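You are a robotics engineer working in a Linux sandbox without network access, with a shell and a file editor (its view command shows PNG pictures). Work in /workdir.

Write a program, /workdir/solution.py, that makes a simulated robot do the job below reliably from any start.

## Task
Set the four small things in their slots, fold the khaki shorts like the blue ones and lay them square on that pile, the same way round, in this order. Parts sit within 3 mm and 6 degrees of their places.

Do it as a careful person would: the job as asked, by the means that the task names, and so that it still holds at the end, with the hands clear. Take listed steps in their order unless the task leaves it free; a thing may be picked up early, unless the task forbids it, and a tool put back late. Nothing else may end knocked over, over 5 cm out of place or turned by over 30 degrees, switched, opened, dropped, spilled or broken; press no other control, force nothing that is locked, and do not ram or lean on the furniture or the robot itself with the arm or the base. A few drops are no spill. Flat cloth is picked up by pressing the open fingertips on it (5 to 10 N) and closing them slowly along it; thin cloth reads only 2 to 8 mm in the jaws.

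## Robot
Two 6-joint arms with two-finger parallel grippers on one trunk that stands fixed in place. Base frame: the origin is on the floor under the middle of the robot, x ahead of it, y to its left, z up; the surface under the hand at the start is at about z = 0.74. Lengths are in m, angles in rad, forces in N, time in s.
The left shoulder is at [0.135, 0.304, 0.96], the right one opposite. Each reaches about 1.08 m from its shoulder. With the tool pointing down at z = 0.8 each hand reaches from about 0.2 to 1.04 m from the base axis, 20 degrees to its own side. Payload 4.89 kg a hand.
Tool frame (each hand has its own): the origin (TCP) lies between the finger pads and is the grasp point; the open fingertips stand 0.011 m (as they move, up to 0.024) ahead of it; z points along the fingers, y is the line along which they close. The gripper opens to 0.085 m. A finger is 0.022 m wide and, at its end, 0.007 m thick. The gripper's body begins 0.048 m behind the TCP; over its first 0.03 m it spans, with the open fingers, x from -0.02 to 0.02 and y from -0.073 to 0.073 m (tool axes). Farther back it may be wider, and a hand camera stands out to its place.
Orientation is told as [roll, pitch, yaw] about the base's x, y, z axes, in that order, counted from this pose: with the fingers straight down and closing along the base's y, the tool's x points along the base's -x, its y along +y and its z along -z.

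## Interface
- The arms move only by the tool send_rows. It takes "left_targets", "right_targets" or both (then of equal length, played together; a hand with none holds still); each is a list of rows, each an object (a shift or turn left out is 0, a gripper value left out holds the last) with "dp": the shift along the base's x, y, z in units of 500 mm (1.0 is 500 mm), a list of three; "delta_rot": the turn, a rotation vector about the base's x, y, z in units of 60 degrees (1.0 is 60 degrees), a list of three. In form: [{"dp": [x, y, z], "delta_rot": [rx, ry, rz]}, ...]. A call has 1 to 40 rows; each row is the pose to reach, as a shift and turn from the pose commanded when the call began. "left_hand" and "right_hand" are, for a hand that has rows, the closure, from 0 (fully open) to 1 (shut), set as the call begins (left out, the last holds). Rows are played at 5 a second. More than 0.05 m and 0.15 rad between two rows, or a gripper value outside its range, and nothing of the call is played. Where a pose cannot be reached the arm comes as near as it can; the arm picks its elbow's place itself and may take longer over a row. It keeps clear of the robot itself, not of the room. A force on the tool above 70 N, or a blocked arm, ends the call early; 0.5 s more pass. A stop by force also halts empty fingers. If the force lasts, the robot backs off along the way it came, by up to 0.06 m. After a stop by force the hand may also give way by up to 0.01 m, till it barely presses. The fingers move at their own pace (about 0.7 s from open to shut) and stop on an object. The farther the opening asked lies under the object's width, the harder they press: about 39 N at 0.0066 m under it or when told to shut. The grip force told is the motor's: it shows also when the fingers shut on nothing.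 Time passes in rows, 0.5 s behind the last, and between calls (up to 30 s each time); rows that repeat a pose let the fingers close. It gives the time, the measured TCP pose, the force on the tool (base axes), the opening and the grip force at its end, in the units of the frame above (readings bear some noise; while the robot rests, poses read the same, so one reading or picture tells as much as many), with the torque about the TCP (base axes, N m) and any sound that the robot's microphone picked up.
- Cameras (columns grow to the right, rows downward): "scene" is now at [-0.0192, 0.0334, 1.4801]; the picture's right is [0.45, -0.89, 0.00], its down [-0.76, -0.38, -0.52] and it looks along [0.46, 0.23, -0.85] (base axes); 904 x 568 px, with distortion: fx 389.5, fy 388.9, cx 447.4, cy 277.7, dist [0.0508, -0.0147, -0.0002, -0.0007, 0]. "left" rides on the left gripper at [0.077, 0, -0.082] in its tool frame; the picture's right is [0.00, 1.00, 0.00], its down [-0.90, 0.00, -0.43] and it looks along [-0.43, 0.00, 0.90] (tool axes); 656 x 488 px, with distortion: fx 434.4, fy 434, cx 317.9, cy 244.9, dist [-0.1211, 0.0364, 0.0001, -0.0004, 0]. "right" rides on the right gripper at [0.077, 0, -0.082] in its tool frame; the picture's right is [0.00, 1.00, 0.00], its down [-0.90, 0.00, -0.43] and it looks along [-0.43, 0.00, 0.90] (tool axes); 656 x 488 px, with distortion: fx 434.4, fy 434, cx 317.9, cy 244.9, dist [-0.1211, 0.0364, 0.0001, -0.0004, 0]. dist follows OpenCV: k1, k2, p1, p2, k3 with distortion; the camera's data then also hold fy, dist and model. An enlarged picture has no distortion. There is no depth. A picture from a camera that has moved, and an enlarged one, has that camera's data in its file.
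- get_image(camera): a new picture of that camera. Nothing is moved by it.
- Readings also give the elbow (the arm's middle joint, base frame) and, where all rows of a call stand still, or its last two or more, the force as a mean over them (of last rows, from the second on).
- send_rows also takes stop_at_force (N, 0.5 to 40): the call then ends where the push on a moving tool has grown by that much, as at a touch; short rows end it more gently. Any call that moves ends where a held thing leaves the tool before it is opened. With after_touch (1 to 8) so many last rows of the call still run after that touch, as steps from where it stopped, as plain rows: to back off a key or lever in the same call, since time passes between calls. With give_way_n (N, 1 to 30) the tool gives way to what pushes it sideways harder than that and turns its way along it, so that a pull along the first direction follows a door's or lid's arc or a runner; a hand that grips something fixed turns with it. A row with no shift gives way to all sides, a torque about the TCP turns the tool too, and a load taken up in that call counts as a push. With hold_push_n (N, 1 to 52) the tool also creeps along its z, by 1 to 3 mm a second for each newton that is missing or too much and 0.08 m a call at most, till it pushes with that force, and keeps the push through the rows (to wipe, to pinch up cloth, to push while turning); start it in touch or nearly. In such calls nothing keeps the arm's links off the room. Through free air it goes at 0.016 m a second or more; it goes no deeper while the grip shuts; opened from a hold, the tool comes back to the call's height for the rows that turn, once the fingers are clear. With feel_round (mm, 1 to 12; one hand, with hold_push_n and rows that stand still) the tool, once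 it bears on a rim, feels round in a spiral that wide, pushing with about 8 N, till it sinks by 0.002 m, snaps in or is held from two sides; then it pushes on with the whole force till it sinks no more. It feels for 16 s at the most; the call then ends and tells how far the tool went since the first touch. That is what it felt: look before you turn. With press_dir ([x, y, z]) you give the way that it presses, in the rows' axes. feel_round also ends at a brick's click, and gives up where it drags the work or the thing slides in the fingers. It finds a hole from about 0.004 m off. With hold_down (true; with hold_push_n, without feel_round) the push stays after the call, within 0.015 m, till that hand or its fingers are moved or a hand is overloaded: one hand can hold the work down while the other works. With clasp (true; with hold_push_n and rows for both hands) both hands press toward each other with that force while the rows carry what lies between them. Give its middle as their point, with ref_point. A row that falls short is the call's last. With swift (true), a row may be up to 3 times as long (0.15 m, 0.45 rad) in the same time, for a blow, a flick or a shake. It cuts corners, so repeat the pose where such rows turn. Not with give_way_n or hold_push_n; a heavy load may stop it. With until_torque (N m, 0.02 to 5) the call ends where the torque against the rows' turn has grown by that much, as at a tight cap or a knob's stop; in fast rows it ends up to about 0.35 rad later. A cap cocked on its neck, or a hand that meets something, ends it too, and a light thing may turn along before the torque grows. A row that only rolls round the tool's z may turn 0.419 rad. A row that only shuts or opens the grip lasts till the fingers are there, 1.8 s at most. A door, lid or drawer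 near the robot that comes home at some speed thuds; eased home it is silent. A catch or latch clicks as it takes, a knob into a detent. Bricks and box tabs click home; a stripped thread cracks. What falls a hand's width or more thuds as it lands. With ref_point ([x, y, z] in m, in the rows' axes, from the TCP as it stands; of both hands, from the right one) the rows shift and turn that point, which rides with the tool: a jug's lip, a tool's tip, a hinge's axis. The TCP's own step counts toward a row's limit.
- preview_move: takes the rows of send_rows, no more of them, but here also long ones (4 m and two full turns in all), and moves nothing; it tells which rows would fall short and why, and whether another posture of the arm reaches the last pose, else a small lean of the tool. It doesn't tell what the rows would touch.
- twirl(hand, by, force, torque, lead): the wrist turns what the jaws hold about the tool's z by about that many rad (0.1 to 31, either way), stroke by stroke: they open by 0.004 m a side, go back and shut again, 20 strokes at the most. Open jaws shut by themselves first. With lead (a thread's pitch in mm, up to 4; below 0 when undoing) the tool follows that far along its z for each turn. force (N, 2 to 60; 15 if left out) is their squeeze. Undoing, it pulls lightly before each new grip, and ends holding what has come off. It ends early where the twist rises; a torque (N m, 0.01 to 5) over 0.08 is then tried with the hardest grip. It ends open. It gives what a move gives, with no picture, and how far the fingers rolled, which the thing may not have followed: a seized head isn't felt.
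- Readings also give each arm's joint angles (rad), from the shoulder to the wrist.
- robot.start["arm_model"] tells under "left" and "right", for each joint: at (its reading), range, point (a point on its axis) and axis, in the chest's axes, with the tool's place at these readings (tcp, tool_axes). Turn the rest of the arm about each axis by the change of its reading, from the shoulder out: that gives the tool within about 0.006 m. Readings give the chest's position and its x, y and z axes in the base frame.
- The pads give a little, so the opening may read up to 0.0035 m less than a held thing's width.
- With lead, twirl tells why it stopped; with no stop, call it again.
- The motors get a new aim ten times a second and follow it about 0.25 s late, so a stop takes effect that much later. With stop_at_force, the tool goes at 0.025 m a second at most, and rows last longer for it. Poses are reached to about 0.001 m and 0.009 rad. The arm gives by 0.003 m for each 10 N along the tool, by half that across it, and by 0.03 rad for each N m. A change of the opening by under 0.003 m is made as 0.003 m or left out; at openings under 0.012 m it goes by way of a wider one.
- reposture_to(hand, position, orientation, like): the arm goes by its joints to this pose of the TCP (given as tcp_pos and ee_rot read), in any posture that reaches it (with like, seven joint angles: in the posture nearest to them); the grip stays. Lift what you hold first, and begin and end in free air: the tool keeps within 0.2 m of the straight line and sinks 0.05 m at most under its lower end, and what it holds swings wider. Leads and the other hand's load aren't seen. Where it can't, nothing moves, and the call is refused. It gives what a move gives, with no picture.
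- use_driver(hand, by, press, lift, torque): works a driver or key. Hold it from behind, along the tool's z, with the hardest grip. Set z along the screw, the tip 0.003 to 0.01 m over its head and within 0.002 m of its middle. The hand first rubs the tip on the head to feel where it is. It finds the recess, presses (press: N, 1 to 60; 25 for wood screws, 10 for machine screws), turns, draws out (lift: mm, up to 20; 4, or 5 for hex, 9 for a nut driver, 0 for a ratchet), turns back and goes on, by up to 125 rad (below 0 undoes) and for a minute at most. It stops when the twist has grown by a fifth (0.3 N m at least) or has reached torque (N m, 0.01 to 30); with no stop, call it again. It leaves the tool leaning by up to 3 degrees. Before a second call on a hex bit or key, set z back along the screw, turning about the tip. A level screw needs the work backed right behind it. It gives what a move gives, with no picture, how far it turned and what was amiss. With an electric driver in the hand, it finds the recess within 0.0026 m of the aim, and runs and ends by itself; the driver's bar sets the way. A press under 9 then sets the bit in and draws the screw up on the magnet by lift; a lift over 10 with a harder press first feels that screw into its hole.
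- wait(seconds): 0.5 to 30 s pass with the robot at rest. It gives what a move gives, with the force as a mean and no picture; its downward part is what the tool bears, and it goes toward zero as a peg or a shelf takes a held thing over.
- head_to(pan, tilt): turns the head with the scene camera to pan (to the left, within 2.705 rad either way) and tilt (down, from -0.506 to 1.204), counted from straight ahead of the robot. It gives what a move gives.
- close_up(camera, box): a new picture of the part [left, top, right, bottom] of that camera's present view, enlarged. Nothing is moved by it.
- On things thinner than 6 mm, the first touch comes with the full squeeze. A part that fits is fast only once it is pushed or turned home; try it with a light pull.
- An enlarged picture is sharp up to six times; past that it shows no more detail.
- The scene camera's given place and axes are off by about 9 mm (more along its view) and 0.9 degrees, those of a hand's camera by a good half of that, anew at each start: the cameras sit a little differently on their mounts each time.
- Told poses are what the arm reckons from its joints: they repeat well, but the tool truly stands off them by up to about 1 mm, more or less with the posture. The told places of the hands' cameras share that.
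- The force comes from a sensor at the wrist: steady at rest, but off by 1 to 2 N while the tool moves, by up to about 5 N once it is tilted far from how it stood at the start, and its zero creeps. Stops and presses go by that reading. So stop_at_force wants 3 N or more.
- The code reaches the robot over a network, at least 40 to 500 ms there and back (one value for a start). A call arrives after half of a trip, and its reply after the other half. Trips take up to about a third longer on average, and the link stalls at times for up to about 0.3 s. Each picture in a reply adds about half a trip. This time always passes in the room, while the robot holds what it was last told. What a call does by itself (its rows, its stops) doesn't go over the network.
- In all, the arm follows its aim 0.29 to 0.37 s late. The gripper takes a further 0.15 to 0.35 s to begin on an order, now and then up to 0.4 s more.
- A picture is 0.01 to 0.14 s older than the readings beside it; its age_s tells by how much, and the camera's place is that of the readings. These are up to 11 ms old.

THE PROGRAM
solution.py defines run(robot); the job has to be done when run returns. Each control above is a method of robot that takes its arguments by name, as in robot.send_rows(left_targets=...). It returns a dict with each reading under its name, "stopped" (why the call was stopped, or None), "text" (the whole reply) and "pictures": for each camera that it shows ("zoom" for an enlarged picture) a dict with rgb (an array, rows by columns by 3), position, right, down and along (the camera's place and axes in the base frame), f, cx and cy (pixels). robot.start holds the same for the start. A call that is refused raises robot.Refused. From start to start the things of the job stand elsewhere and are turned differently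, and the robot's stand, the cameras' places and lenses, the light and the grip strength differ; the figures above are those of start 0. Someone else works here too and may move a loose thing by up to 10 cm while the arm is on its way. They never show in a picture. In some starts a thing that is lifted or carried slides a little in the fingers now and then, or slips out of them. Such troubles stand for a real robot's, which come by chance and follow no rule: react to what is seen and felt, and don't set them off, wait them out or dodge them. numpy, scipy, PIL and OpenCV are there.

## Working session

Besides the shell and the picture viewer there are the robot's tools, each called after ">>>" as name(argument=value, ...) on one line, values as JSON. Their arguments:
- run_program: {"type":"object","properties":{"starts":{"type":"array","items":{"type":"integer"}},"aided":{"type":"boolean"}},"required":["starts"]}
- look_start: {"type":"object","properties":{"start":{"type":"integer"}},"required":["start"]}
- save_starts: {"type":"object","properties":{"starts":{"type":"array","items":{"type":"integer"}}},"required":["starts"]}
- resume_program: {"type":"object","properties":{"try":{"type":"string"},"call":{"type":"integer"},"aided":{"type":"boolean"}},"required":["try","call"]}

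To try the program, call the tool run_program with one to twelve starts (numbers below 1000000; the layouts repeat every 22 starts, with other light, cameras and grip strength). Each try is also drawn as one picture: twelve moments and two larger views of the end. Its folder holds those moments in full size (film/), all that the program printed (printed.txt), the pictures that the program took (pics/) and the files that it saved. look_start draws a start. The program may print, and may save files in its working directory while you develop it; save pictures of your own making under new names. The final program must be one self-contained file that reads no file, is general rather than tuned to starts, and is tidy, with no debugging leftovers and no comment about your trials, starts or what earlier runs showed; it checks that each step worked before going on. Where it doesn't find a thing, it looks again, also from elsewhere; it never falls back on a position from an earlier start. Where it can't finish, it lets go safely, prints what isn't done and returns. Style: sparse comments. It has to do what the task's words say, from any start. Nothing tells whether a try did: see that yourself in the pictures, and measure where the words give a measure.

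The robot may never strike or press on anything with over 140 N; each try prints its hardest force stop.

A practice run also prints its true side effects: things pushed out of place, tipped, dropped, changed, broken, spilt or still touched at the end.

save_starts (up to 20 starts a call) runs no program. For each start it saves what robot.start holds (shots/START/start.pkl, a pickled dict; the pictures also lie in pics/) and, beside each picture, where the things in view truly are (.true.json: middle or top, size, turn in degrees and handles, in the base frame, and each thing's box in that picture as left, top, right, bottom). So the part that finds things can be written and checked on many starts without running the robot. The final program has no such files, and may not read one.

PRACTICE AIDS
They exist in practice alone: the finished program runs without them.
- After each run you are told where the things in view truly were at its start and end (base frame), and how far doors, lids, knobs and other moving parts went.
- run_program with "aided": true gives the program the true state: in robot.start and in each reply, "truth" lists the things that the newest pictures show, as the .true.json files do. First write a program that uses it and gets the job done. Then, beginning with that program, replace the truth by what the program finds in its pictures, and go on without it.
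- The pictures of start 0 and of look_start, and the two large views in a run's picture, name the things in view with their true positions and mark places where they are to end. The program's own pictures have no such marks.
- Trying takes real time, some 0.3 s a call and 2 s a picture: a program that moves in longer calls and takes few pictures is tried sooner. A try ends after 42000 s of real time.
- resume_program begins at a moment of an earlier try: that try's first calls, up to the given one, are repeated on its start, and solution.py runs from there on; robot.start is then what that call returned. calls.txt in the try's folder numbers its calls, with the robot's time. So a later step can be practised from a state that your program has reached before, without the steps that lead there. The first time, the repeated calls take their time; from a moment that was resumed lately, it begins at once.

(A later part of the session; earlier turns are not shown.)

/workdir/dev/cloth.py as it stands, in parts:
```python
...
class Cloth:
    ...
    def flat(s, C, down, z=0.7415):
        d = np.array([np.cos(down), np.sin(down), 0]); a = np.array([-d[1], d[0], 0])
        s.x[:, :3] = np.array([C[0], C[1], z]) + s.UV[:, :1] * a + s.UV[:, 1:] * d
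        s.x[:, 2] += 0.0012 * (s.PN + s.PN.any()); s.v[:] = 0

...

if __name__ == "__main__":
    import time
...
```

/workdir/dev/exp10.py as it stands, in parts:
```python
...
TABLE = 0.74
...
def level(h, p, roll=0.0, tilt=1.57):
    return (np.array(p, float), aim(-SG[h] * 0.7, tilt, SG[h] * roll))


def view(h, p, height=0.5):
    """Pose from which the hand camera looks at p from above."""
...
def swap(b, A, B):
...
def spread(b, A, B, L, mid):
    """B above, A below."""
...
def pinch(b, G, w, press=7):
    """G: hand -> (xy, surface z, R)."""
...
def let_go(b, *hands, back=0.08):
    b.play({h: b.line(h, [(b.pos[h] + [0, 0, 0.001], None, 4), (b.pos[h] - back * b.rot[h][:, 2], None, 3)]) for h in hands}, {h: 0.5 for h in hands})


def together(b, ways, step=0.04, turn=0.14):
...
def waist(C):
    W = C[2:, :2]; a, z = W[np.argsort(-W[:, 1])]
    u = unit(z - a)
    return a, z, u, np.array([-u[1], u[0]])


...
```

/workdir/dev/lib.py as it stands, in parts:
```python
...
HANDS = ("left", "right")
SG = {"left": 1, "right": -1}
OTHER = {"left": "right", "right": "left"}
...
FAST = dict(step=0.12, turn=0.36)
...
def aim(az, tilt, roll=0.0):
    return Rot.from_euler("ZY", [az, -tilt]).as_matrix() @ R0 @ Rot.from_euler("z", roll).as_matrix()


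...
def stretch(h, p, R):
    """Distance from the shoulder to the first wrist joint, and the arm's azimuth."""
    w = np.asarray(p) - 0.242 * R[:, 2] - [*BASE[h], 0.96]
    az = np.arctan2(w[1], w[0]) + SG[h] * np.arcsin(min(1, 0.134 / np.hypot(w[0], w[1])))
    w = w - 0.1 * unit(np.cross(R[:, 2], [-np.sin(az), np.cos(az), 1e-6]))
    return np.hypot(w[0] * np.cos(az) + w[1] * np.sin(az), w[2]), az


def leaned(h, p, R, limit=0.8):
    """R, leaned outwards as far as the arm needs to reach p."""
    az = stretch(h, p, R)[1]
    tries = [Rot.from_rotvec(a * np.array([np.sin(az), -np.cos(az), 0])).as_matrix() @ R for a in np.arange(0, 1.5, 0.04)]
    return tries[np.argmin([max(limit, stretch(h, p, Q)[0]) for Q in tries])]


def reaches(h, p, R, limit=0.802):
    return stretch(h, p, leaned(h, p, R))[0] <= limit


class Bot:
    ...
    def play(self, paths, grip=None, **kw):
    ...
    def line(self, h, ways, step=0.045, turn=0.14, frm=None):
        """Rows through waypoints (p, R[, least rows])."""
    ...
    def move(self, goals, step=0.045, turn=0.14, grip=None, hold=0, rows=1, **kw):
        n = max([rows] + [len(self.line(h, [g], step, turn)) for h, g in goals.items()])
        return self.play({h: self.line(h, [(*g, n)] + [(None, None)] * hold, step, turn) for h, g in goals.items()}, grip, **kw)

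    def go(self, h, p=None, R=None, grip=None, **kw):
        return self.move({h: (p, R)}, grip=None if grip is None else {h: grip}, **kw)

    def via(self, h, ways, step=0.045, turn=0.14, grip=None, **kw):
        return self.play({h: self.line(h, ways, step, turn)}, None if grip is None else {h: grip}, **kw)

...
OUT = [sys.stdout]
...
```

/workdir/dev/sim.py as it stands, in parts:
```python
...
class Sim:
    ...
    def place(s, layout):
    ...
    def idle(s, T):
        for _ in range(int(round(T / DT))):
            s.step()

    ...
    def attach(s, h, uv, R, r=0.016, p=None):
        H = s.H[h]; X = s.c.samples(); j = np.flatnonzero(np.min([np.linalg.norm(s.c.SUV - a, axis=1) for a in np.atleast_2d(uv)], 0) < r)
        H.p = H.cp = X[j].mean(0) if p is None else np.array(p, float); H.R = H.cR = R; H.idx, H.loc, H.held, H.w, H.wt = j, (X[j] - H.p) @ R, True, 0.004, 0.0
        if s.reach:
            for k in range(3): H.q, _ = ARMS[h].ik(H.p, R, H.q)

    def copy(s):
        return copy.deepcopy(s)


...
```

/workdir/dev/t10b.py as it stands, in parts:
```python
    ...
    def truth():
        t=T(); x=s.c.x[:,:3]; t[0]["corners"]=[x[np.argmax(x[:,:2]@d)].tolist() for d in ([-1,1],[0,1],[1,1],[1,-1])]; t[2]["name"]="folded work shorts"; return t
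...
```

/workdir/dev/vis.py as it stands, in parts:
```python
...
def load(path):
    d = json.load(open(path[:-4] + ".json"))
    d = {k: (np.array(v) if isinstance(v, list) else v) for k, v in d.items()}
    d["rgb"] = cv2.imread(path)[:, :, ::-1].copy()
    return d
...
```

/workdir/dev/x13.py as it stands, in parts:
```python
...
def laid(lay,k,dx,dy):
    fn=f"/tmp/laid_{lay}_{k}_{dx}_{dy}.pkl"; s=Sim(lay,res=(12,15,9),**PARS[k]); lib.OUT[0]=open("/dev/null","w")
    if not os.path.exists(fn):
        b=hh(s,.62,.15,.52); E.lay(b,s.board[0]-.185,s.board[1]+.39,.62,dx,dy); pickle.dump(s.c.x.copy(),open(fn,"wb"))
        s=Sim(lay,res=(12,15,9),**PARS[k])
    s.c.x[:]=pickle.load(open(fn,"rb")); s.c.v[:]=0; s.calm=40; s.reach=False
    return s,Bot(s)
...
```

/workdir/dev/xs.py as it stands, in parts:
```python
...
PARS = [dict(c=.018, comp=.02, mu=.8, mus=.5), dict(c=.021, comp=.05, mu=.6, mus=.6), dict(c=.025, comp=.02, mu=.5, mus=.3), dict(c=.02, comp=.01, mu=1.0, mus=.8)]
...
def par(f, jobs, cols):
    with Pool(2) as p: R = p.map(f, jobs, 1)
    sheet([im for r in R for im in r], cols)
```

View /workdir/pics/m.png

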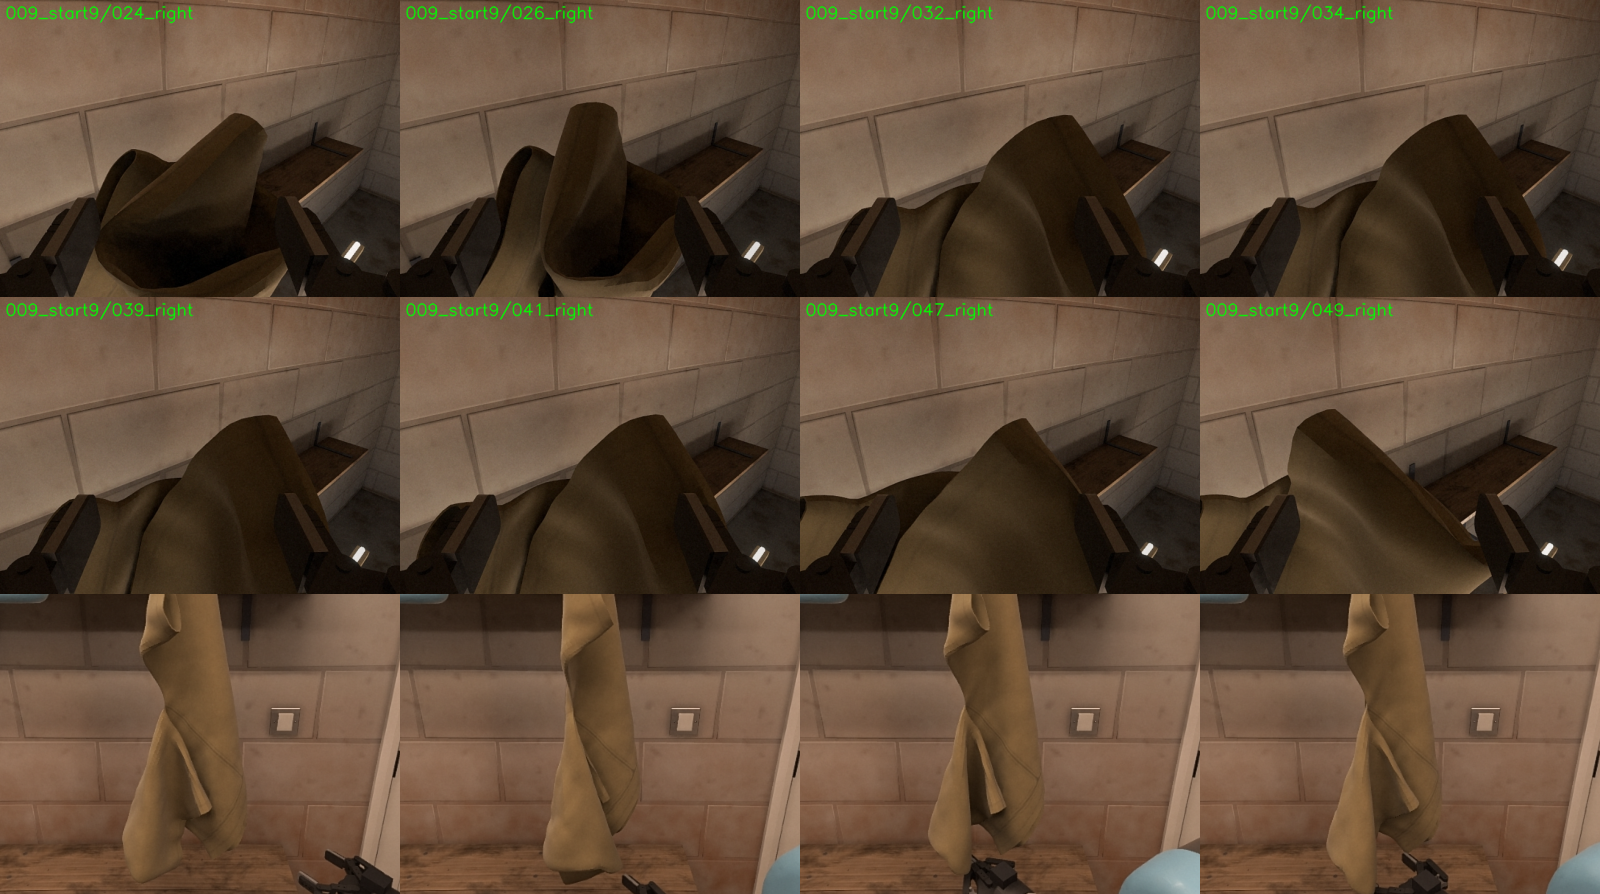

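```bash
cd /workdir
cd dev; cat > x15.py <<'E'
from xs import *
import exp10, lib, time, pickle
from exp10 import level, swap, spread
def take(b,s,h,bite=.03):
    for k in range(4):
        s.idle(1.4); X=[]
        for i in range(7): s.idle(.2); X.append(s.c.x[:,:3].copy())
        X=np.mean(X,0); j=X[:,2].argmin(); c=X[j]; R=level(h,c)[1]
        b.via(h,[(c+[0,0,-.04]-.1*R[:,2],R),(c+[0,0,-.03]+.005*R[:,2],R),(c+[0,0,bite]+.005*R[:,2],R,2)],grip=0,**FAST)
        b.go(h,grip=1,rows=4)
        if s.H[h].held: return s.c.UV[j]
        b.go(h,b.pos[h]+[0,0,-.07]-.1*R[:,2],grip=0)
def f(seed):
    P=PARS[seed%4]; s=Sim(0,seed,**P,res=(10,12,7)); s.reach=False; rng=np.random.default_rng(seed); lib.OUT[0]=open("/dev/null","w")
    s.c.flat((.9,.45),np.pi+rng.uniform(-1,1),.79); A=HANDS[seed//4%2]; B=OTHER[A]
    s.attach(A,(rng.choice([-1,1])*.29,.455),aim(0,1.57,rng.uniform(-3,3))); b=Bot(s)
    b.go(B,*level(B,[.54,.22*SG[B],1.06]),**FAST)
    b.go(A,[.58,0,1.7],aim(-SG[A]*.7,1.57,SG[A]*1.57),rows=20)
    tips=[]
    for k in range(4):
        uv=take(b,s,B); tips.append(np.round(uv,2).tolist())
        if uv[1]>.4 and (k==0 or tips[-2][1]>.4): break
        swap(b,A,B); A,B=B,A
    spread(b,B,A,.62,[.52,.15,1.3]); s.idle(2)
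    print(seed,tips,flush=True); s.film=None
    pickle.dump(s,open(f"/tmp/hh{seed}.pkl","wb"))
    return [s.view(span=.8,size=260,el=.1,label=str(seed))]
if __name__=="__main__": par(f,range(12),6)
E
timeout 570 python3 x15.py
```

```text
1 [[-0.31, 0.48]]
0 [[-0.31, 0.48]]
2 [[0.31, 0.48]]
3 [[0.31, 0.48]]
4 [[-0.31, 0.48]]
5 [[0.31, 0.48]]
7 [[-0.31, 0.48]]
6 [[-0.31, 0.48]]
9 [[-0.31, 0.48]]
8 [[0.31, 0.48]]
10 [[0.31, 0.48]]
11 [[-0.31, 0.48]]
```

View /workdir/pics/m.png

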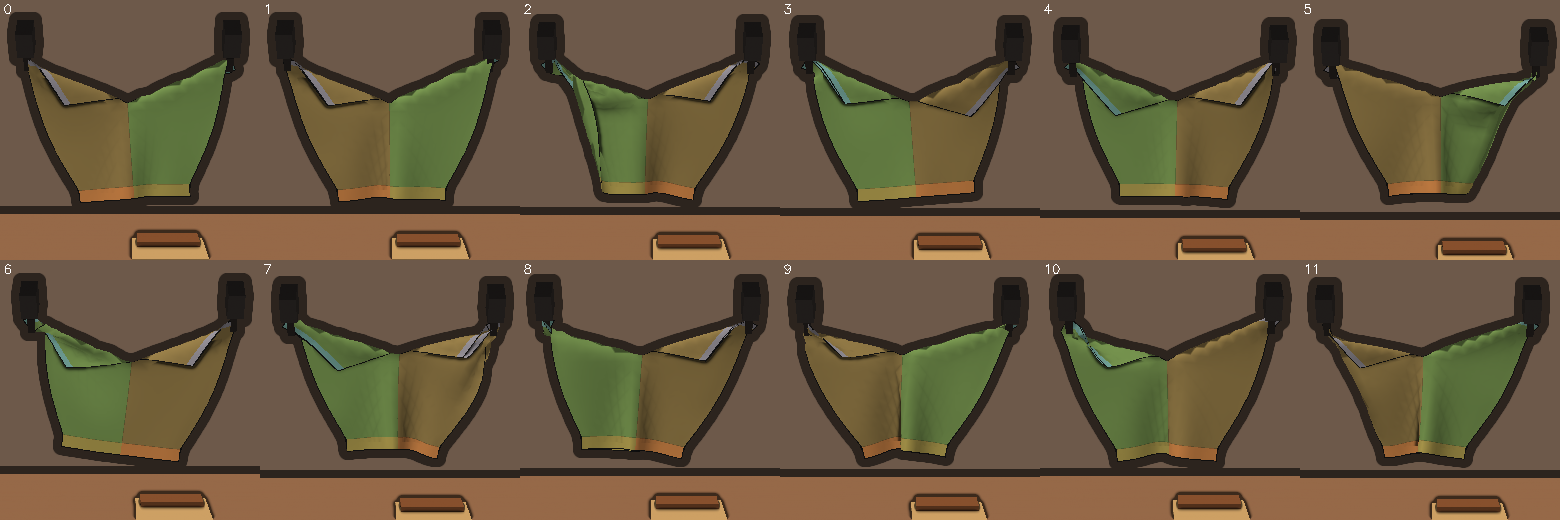

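```bash
cd /workdir/dev; cat > mv.py <<'E'
from lib import *
from exp10 import together, let_go, view, TABLE, waist, pinch
import exp10
def level_lean(h, p, R, limit=0.8):
    """R, leaned about its closing axis as far as the arm needs to reach p."""
    tries = [R @ Rot.from_euler("y", a).as_matrix() for a in sorted(np.arange(-0.8, 0.81, 0.04), key=abs)]
    return tries[np.argmin([max(limit, stretch(h, p, Q)[0]) for Q in tries])]

def lay(b, xw, yc, L=0.62):
    def pose(h, x, z, t, sep=L):
        a = 0.5 * t * (h == "right")
        R = aim(a, t, SG[h] * 1.57 + a); p = np.array([x, yc + SG[h] * sep / 2, z])
        while not reaches(h, p, R): p[0] -= 0.005
        return p, leaned(h, p, R)
    x0 = max(0.26, xw - 0.2)
    b.move({h: pose(h, x0, 1.24, 0.4) for h in HANDS}, rows=14)
    far = pose("right", xw + 0.325, 0.94, 1.0)[0][0]
    high = np.interp(xw + 0.325 - far, [0, 0.04, 0.1, 0.2], [0.94, 0.98, 1.03, 1.1])
    ways = [(x0 + 0.04, 1.19, 0.4), (x0 + 0.15, 1.12, 0.6), (far, high, 1.0), (xw + 0.39, 0.86, 1.0, 0.59), (xw + 0.43, 0.795, 0.9, 0.57)]
    P = [{h: pose(h, *w) for h in HANDS} for w in ways]
    together(b, P)
    b.play({h: b.line(h, [(b.pos[h] + [0, 0, 0.001], None, 4), (b.pos[h] + [0, 0.04 * SG[h], 0.12] - 0.03 * b.rot[h][:, 2], None, 3)]) for h in HANDS}, {h: 0.3 for h in HANDS})
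    b.move({"left": view("left", [xw + 0.1, yc]), "right": ([0.45, -0.05, 1.05], aim(0.9, 1.0))}, grip={h: 0 for h in HANDS}, **FAST)

def fold(b, C, inc, turn, lift=0.75):
    a, z, u, v = waist(C); c = (a + z) / 2; yaw = np.arctan2(v[1], v[0])
    r = np.linalg.norm(z - a) / 2 - 0.022; p = c - r * u + 0.013 * v
    R = lambda s: aim(yaw, 0) @ Rot.from_euler("z", 1.57 + turn * s).as_matrix()
    pinch(b, {"left": (p, TABLE, R(0))}, 0.048)
    b.via("left", [([*(c - r * np.cos(t) * u + (0.013 + 0.85 * r * np.sin(t) * np.sin(inc)) * v), 0.769 + lift * r * np.sin(t) * np.cos(inc) + 0.008 * t / np.pi], R(t / np.pi), 2) for t in np.linspace(0, np.pi, 9)[1:]], turn=0.2)
    let_go(b, "left")
    b.go("left", *view("left", c + 0.12 * v + 0.1 * u, 0.42), grip=0, **FAST)
    return c, u, v
E
cat > x16.py <<'E'
from xs import *
import mv, lib, time, pickle
def f(seed):
    s=pickle.load(open(f"/tmp/hh{seed}.pkl","rb")); s.place([0,6,12][seed%3]); s.reach=True; lib.OUT[0]=open("/dev/null","w")
    b=Bot(s); bx,by=s.board; xw=max(.42,bx-.185+.05)
    mv.lay(b,xw,by+.40); C=np.array(s.truth()[0]["own_corners"])
    print(seed,xw,C[2:,:2].tolist(),s.short[:4],flush=True)
    pickle.dump(s,open(f"/tmp/lay{seed}.pkl","wb"))
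    return [s.view(span=.8,size=260,label=str(seed))]
if __name__=="__main__": par(f,range(12),6)
E
timeout 570 python3 x16.py
```

```text
1 0.42 [[0.476, 0.684], [0.452, 0.312]] [(18.3, 'left', 'wrist', [0.33, 0.7, 1.26], -3.01, 0.9, 0.54), (18.3, 'left', 'wrist', [0.32, 0.72, 1.25], -3.08, 0.9, 0.55), (18.3, 'left', 'wrist', [0.3, 0.74, 1.25], -3.13, 0.91, 0.56), (18.3, 'left', 'wrist', [0.28, 0.77, 1.24], 3.1, 0.92, 0.56)]
0 0.42 [[0.449, 0.624], [0.44, 0.253]] [(18.3, 'left', 'wrist', [0.32, 0.68, 1.25], -3.07, 0.9, 0.54), (18.3, 'left', 'wrist', [0.3, 0.7, 1.25], -3.13, 0.91, 0.54), (18.3, 'left', 'wrist', [0.28, 0.72, 1.24], 3.1, 0.92, 0.54), (18.3, 'left', 'wrist', [0.26, 0.74, 1.24], 3.05, 0.92, 0.55)]
3 0.42 [[0.474, 0.221], [0.447, 0.585]] [(20.3, 'left', 'wrist', [0.32, 0.68, 1.25], -3.07, 0.9, 0.54), (20.3, 'left', 'wrist', [0.3, 0.7, 1.25], -3.13, 0.91, 0.54), (20.3, 'left', 'wrist', [0.28, 0.72, 1.24], 3.1, 0.92, 0.54), (20.3, 'left', 'wrist', [0.26, 0.74, 1.24], 3.05, 0.92, 0.55)]
2 0.71 [[0.778, 0.314], [0.798, 0.687]] []
4 0.42 [[0.469, 0.293], [0.487, 0.666]] [(18.5, 'left', 'wrist', [0.33, 0.7, 1.26], -3.01, 0.9, 0.54), (18.5, 'left', 'wrist', [0.32, 0.72, 1.25], -3.08, 0.9, 0.55), (18.5, 'left', 'wrist', [0.3, 0.74, 1.25], -3.13, 0.91, 0.56), (18.5, 'left', 'wrist', [0.28, 0.77, 1.24], 3.1, 0.92, 0.56)]
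5 0.71 [[0.773, 0.62], [0.863, 0.336]] []
6 0.42 [[0.465, 0.282], [0.507, 0.654]] [(18.3, 'left', 'wrist', [0.32, 0.68, 1.25], -3.07, 0.9, 0.54), (18.3, 'left', 'wrist', [0.3, 0.7, 1.25], -3.13, 0.91, 0.54), (18.3, 'left', 'wrist', [0.28, 0.72, 1.24], 3.1, 0.92, 0.54), (18.3, 'left', 'wrist', [0.26, 0.74, 1.24], 3.05, 0.92, 0.55)]
7 0.42 [[0.468, 0.302], [0.495, 0.659]] [(19.2, 'left', 'wrist', [0.33, 0.7, 1.26], -3.01, 0.9, 0.54), (19.2, 'left', 'wrist', [0.32, 0.72, 1.25], -3.08, 0.9, 0.55), (19.2, 'left', 'wrist', [0.3, 0.74, 1.25], -3.13, 0.91, 0.56), (19.2, 'left', 'wrist', [0.28, 0.77, 1.24], 3.1, 0.92, 0.56)]
8 0.71 [[0.691, 0.332], [0.657, 0.678]] []
9 0.42 [[0.488, 0.605], [0.476, 0.293]] [(18.3, 'left', 'wrist', [0.32, 0.68, 1.25], -3.07, 0.9, 0.54), (18.3, 'left', 'wrist', [0.3, 0.7, 1.25], -3.13, 0.91, 0.54), (18.3, 'left', 'wrist', [0.28, 0.72, 1.24], 3.09, 0.92, 0.54), (18.3, 'left', 'wrist', [0.26, 0.74, 1.24], 3.04, 0.92, 0.55)]
10 0.42 [[0.476, 0.303], [0.47, 0.671]] [(18.5, 'left', 'wrist', [0.33, 0.7, 1.26], -3.01, 0.9, 0.54), (18.5, 'left', 'wrist', [0.32, 0.72, 1.25], -3.08, 0.9, 0.55), (18.5, 'left', 'wrist', [0.3, 0.74, 1.25], -3.13, 0.91, 0.56), (18.5, 'left', 'wrist', [0.28, 0.77, 1.24], 3.1, 0.92, 0.56)]
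11 0.71 [[0.726, 0.639], [0.657, 0.358]] []
```

View /workdir/pics/m.png

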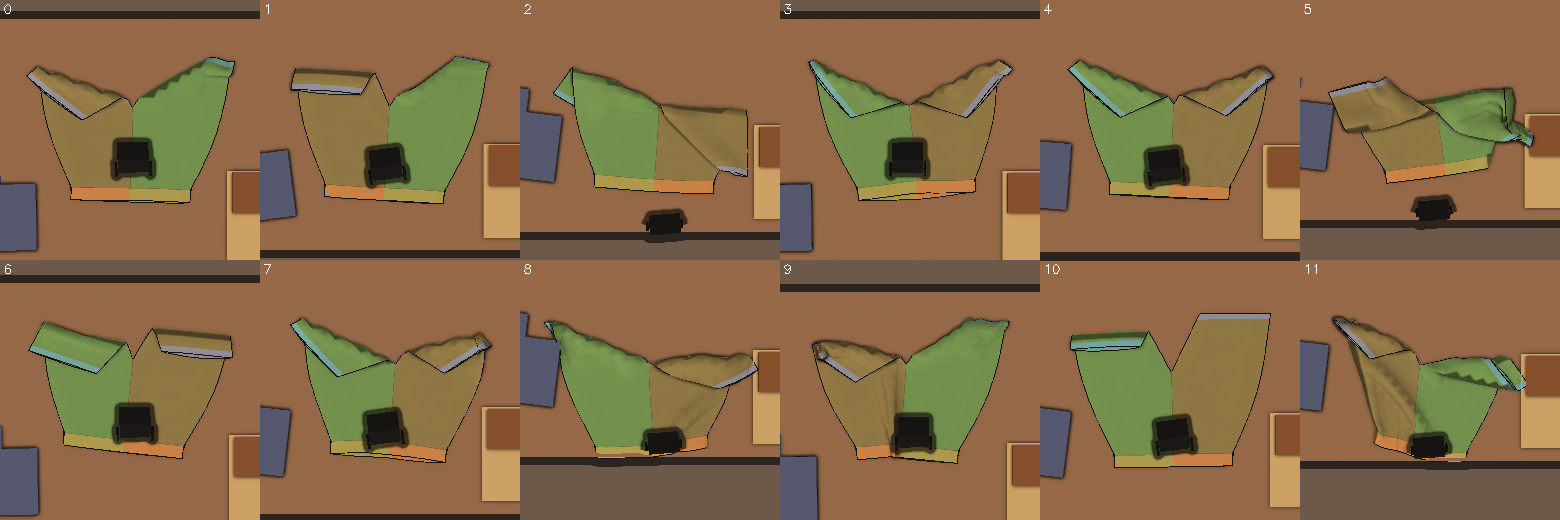

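```bash
cd /workdir/dev; cat > x17.py <<'E'
from xs import *
import mv, lib, time, pickle, sys
def f(job):
    seed,(inc,turn,lift)=job
    s=pickle.load(open(f"/tmp/lay{seed}.pkl","rb")); s.short=[]; lib.OUT[0]=open("/dev/null","w")
    b=Bot(s); C=np.array(s.truth()[0]["own_corners"])
    c,u,v=mv.fold(b,C,inc,turn,lift); C=np.array(s.truth()[0]["own_corners"]); s.H["left"].p=np.array([0,2,1.])
    o=np.round((C[2:,:2]-c)@np.c_[u,v]*1000).astype(int).tolist()
    print(job,o,s.short[:2],flush=True)
    return [s.view(span=.6,size=260,label=f"{seed} {inc} {turn} {o}")]
V=eval(sys.argv[1])
if __name__=="__main__": par(f,[(sd,v) for sd in (0,1,3,6) for v in V],len(V))
E
timeout 570 python3 x17.py "[(.65,0,.75),(.65,3.1,.75),(1.1,3.1,.75),(.65,-3.1,.75),(1.1,-3.1,.75),(.3,-3.1,.9)]"
```

```text
(0, (0.65, 0, 0.75)) [[146, 8], [188, -3]] []
(0, (0.65, 3.1, 0.75)) [[170, 29], [188, -3]] [(37.6, 'left', 'wrist', [0.53, 0.53, 0.85], -3.07, 1.0, 0.38), (37.6, 'left', 'wrist', [0.54, 0.5, 0.86], 3.08, 1.0, 0.39)]
(0, (1.1, 3.1, 0.75)) [[172, 34], [188, -3]] [(37.6, 'left', 'wrist', [0.56, 0.52, 0.82], -3.03, 1.0, 0.41), (37.6, 'left', 'wrist', [0.57, 0.5, 0.82], 3.11, 1.0, 0.42)]
(0, (0.65, -3.1, 0.75)) [[164, 5], [188, -3]] []
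(0, (1.1, -3.1, 0.75)) [[157, 0], [186, -3]] []
(0, (0.3, -3.1, 0.9)) [[157, -2], [188, -3]] []
(1, (0.65, 0, 0.75)) [[147, 42], [185, -4]] []
(1, (0.65, 3.1, 0.75)) [[160, 27], [184, -9]] [(37.8, 'left', 'wrist', [0.54, 0.61, 0.84], -3.04, 1.0, 0.42), (37.8, 'left', 'wrist', [0.55, 0.58, 0.85], 3.1, 1.0, 0.42)]
(1, (1.1, 3.1, 0.75)) [[153, 30], [189, -7]] [(37.8, 'left', 'wrist', [0.57, 0.61, 0.81], -3.01, 1.0, 0.44), (37.8, 'left', 'wrist', [0.58, 0.58, 0.82], 3.14, 1.0, 0.44)]
(1, (0.65, -3.1, 0.75)) [[151, 17], [187, -4]] []
(1, (0.3, -3.1, 0.9)) [[159, 12], [188, -3]] []
(1, (1.1, -3.1, 0.75)) [[162, 34], [231, -18]] [(42.3, 'left', 'RAM', np.float64(-0.007))]
(3, (0.65, 0, 0.75)) [[185, -1], [140, 13]] []
(3, (0.65, 3.1, 0.75)) [[185, -1], [161, 41]] [(39.6, 'left', 'wrist', [0.54, 0.47, 0.86], -3.04, 1.0, 0.4), (39.6, 'left', 'wrist', [0.55, 0.44, 0.86], 3.11, 1.0, 0.4)]
(3, (1.1, 3.1, 0.75)) [[184, -1], [162, 31]] [(39.6, 'left', 'wrist', [0.58, 0.47, 0.82], -3.02, 1.0, 0.42), (39.6, 'left', 'wrist', [0.59, 0.44, 0.83], 3.13, 1.0, 0.42)]
(3, (0.65, -3.1, 0.75)) [[184, -2], [156, -15]] []
(3, (1.1, -3.1, 0.75)) [[182, -2], [157, 40]] []
(3, (0.3, -3.1, 0.9)) [[184, -1], [151, -18]] []
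(6, (0.65, 0, 0.75)) [[186, -2], [149, -3]] []
(6, (0.65, 3.1, 0.75)) [[187, -2], [167, 9]] [(37.6, 'left', 'wrist', [0.57, 0.58, 0.84], -3.01, 1.0, 0.44), (37.6, 'left', 'wrist', [0.58, 0.55, 0.85], 3.14, 1.0, 0.44)]
(6, (1.1, 3.1, 0.75)) [[187, -2], [174, 16]] [(37.6, 'left', 'wrist', [0.61, 0.54, 0.82], -3.11, 1.0, 0.46), (37.6, 'left', 'wrist', [0.62, 0.52, 0.82], 3.03, 1.0, 0.47)]
(6, (0.65, -3.1, 0.75)) [[186, -2], [170, 3]] []
(6, (1.1, -3.1, 0.75)) [[186, -2], [140, -13]] []
(6, (0.3, -3.1, 0.9)) [[186, -2], [195, -23]] []
```

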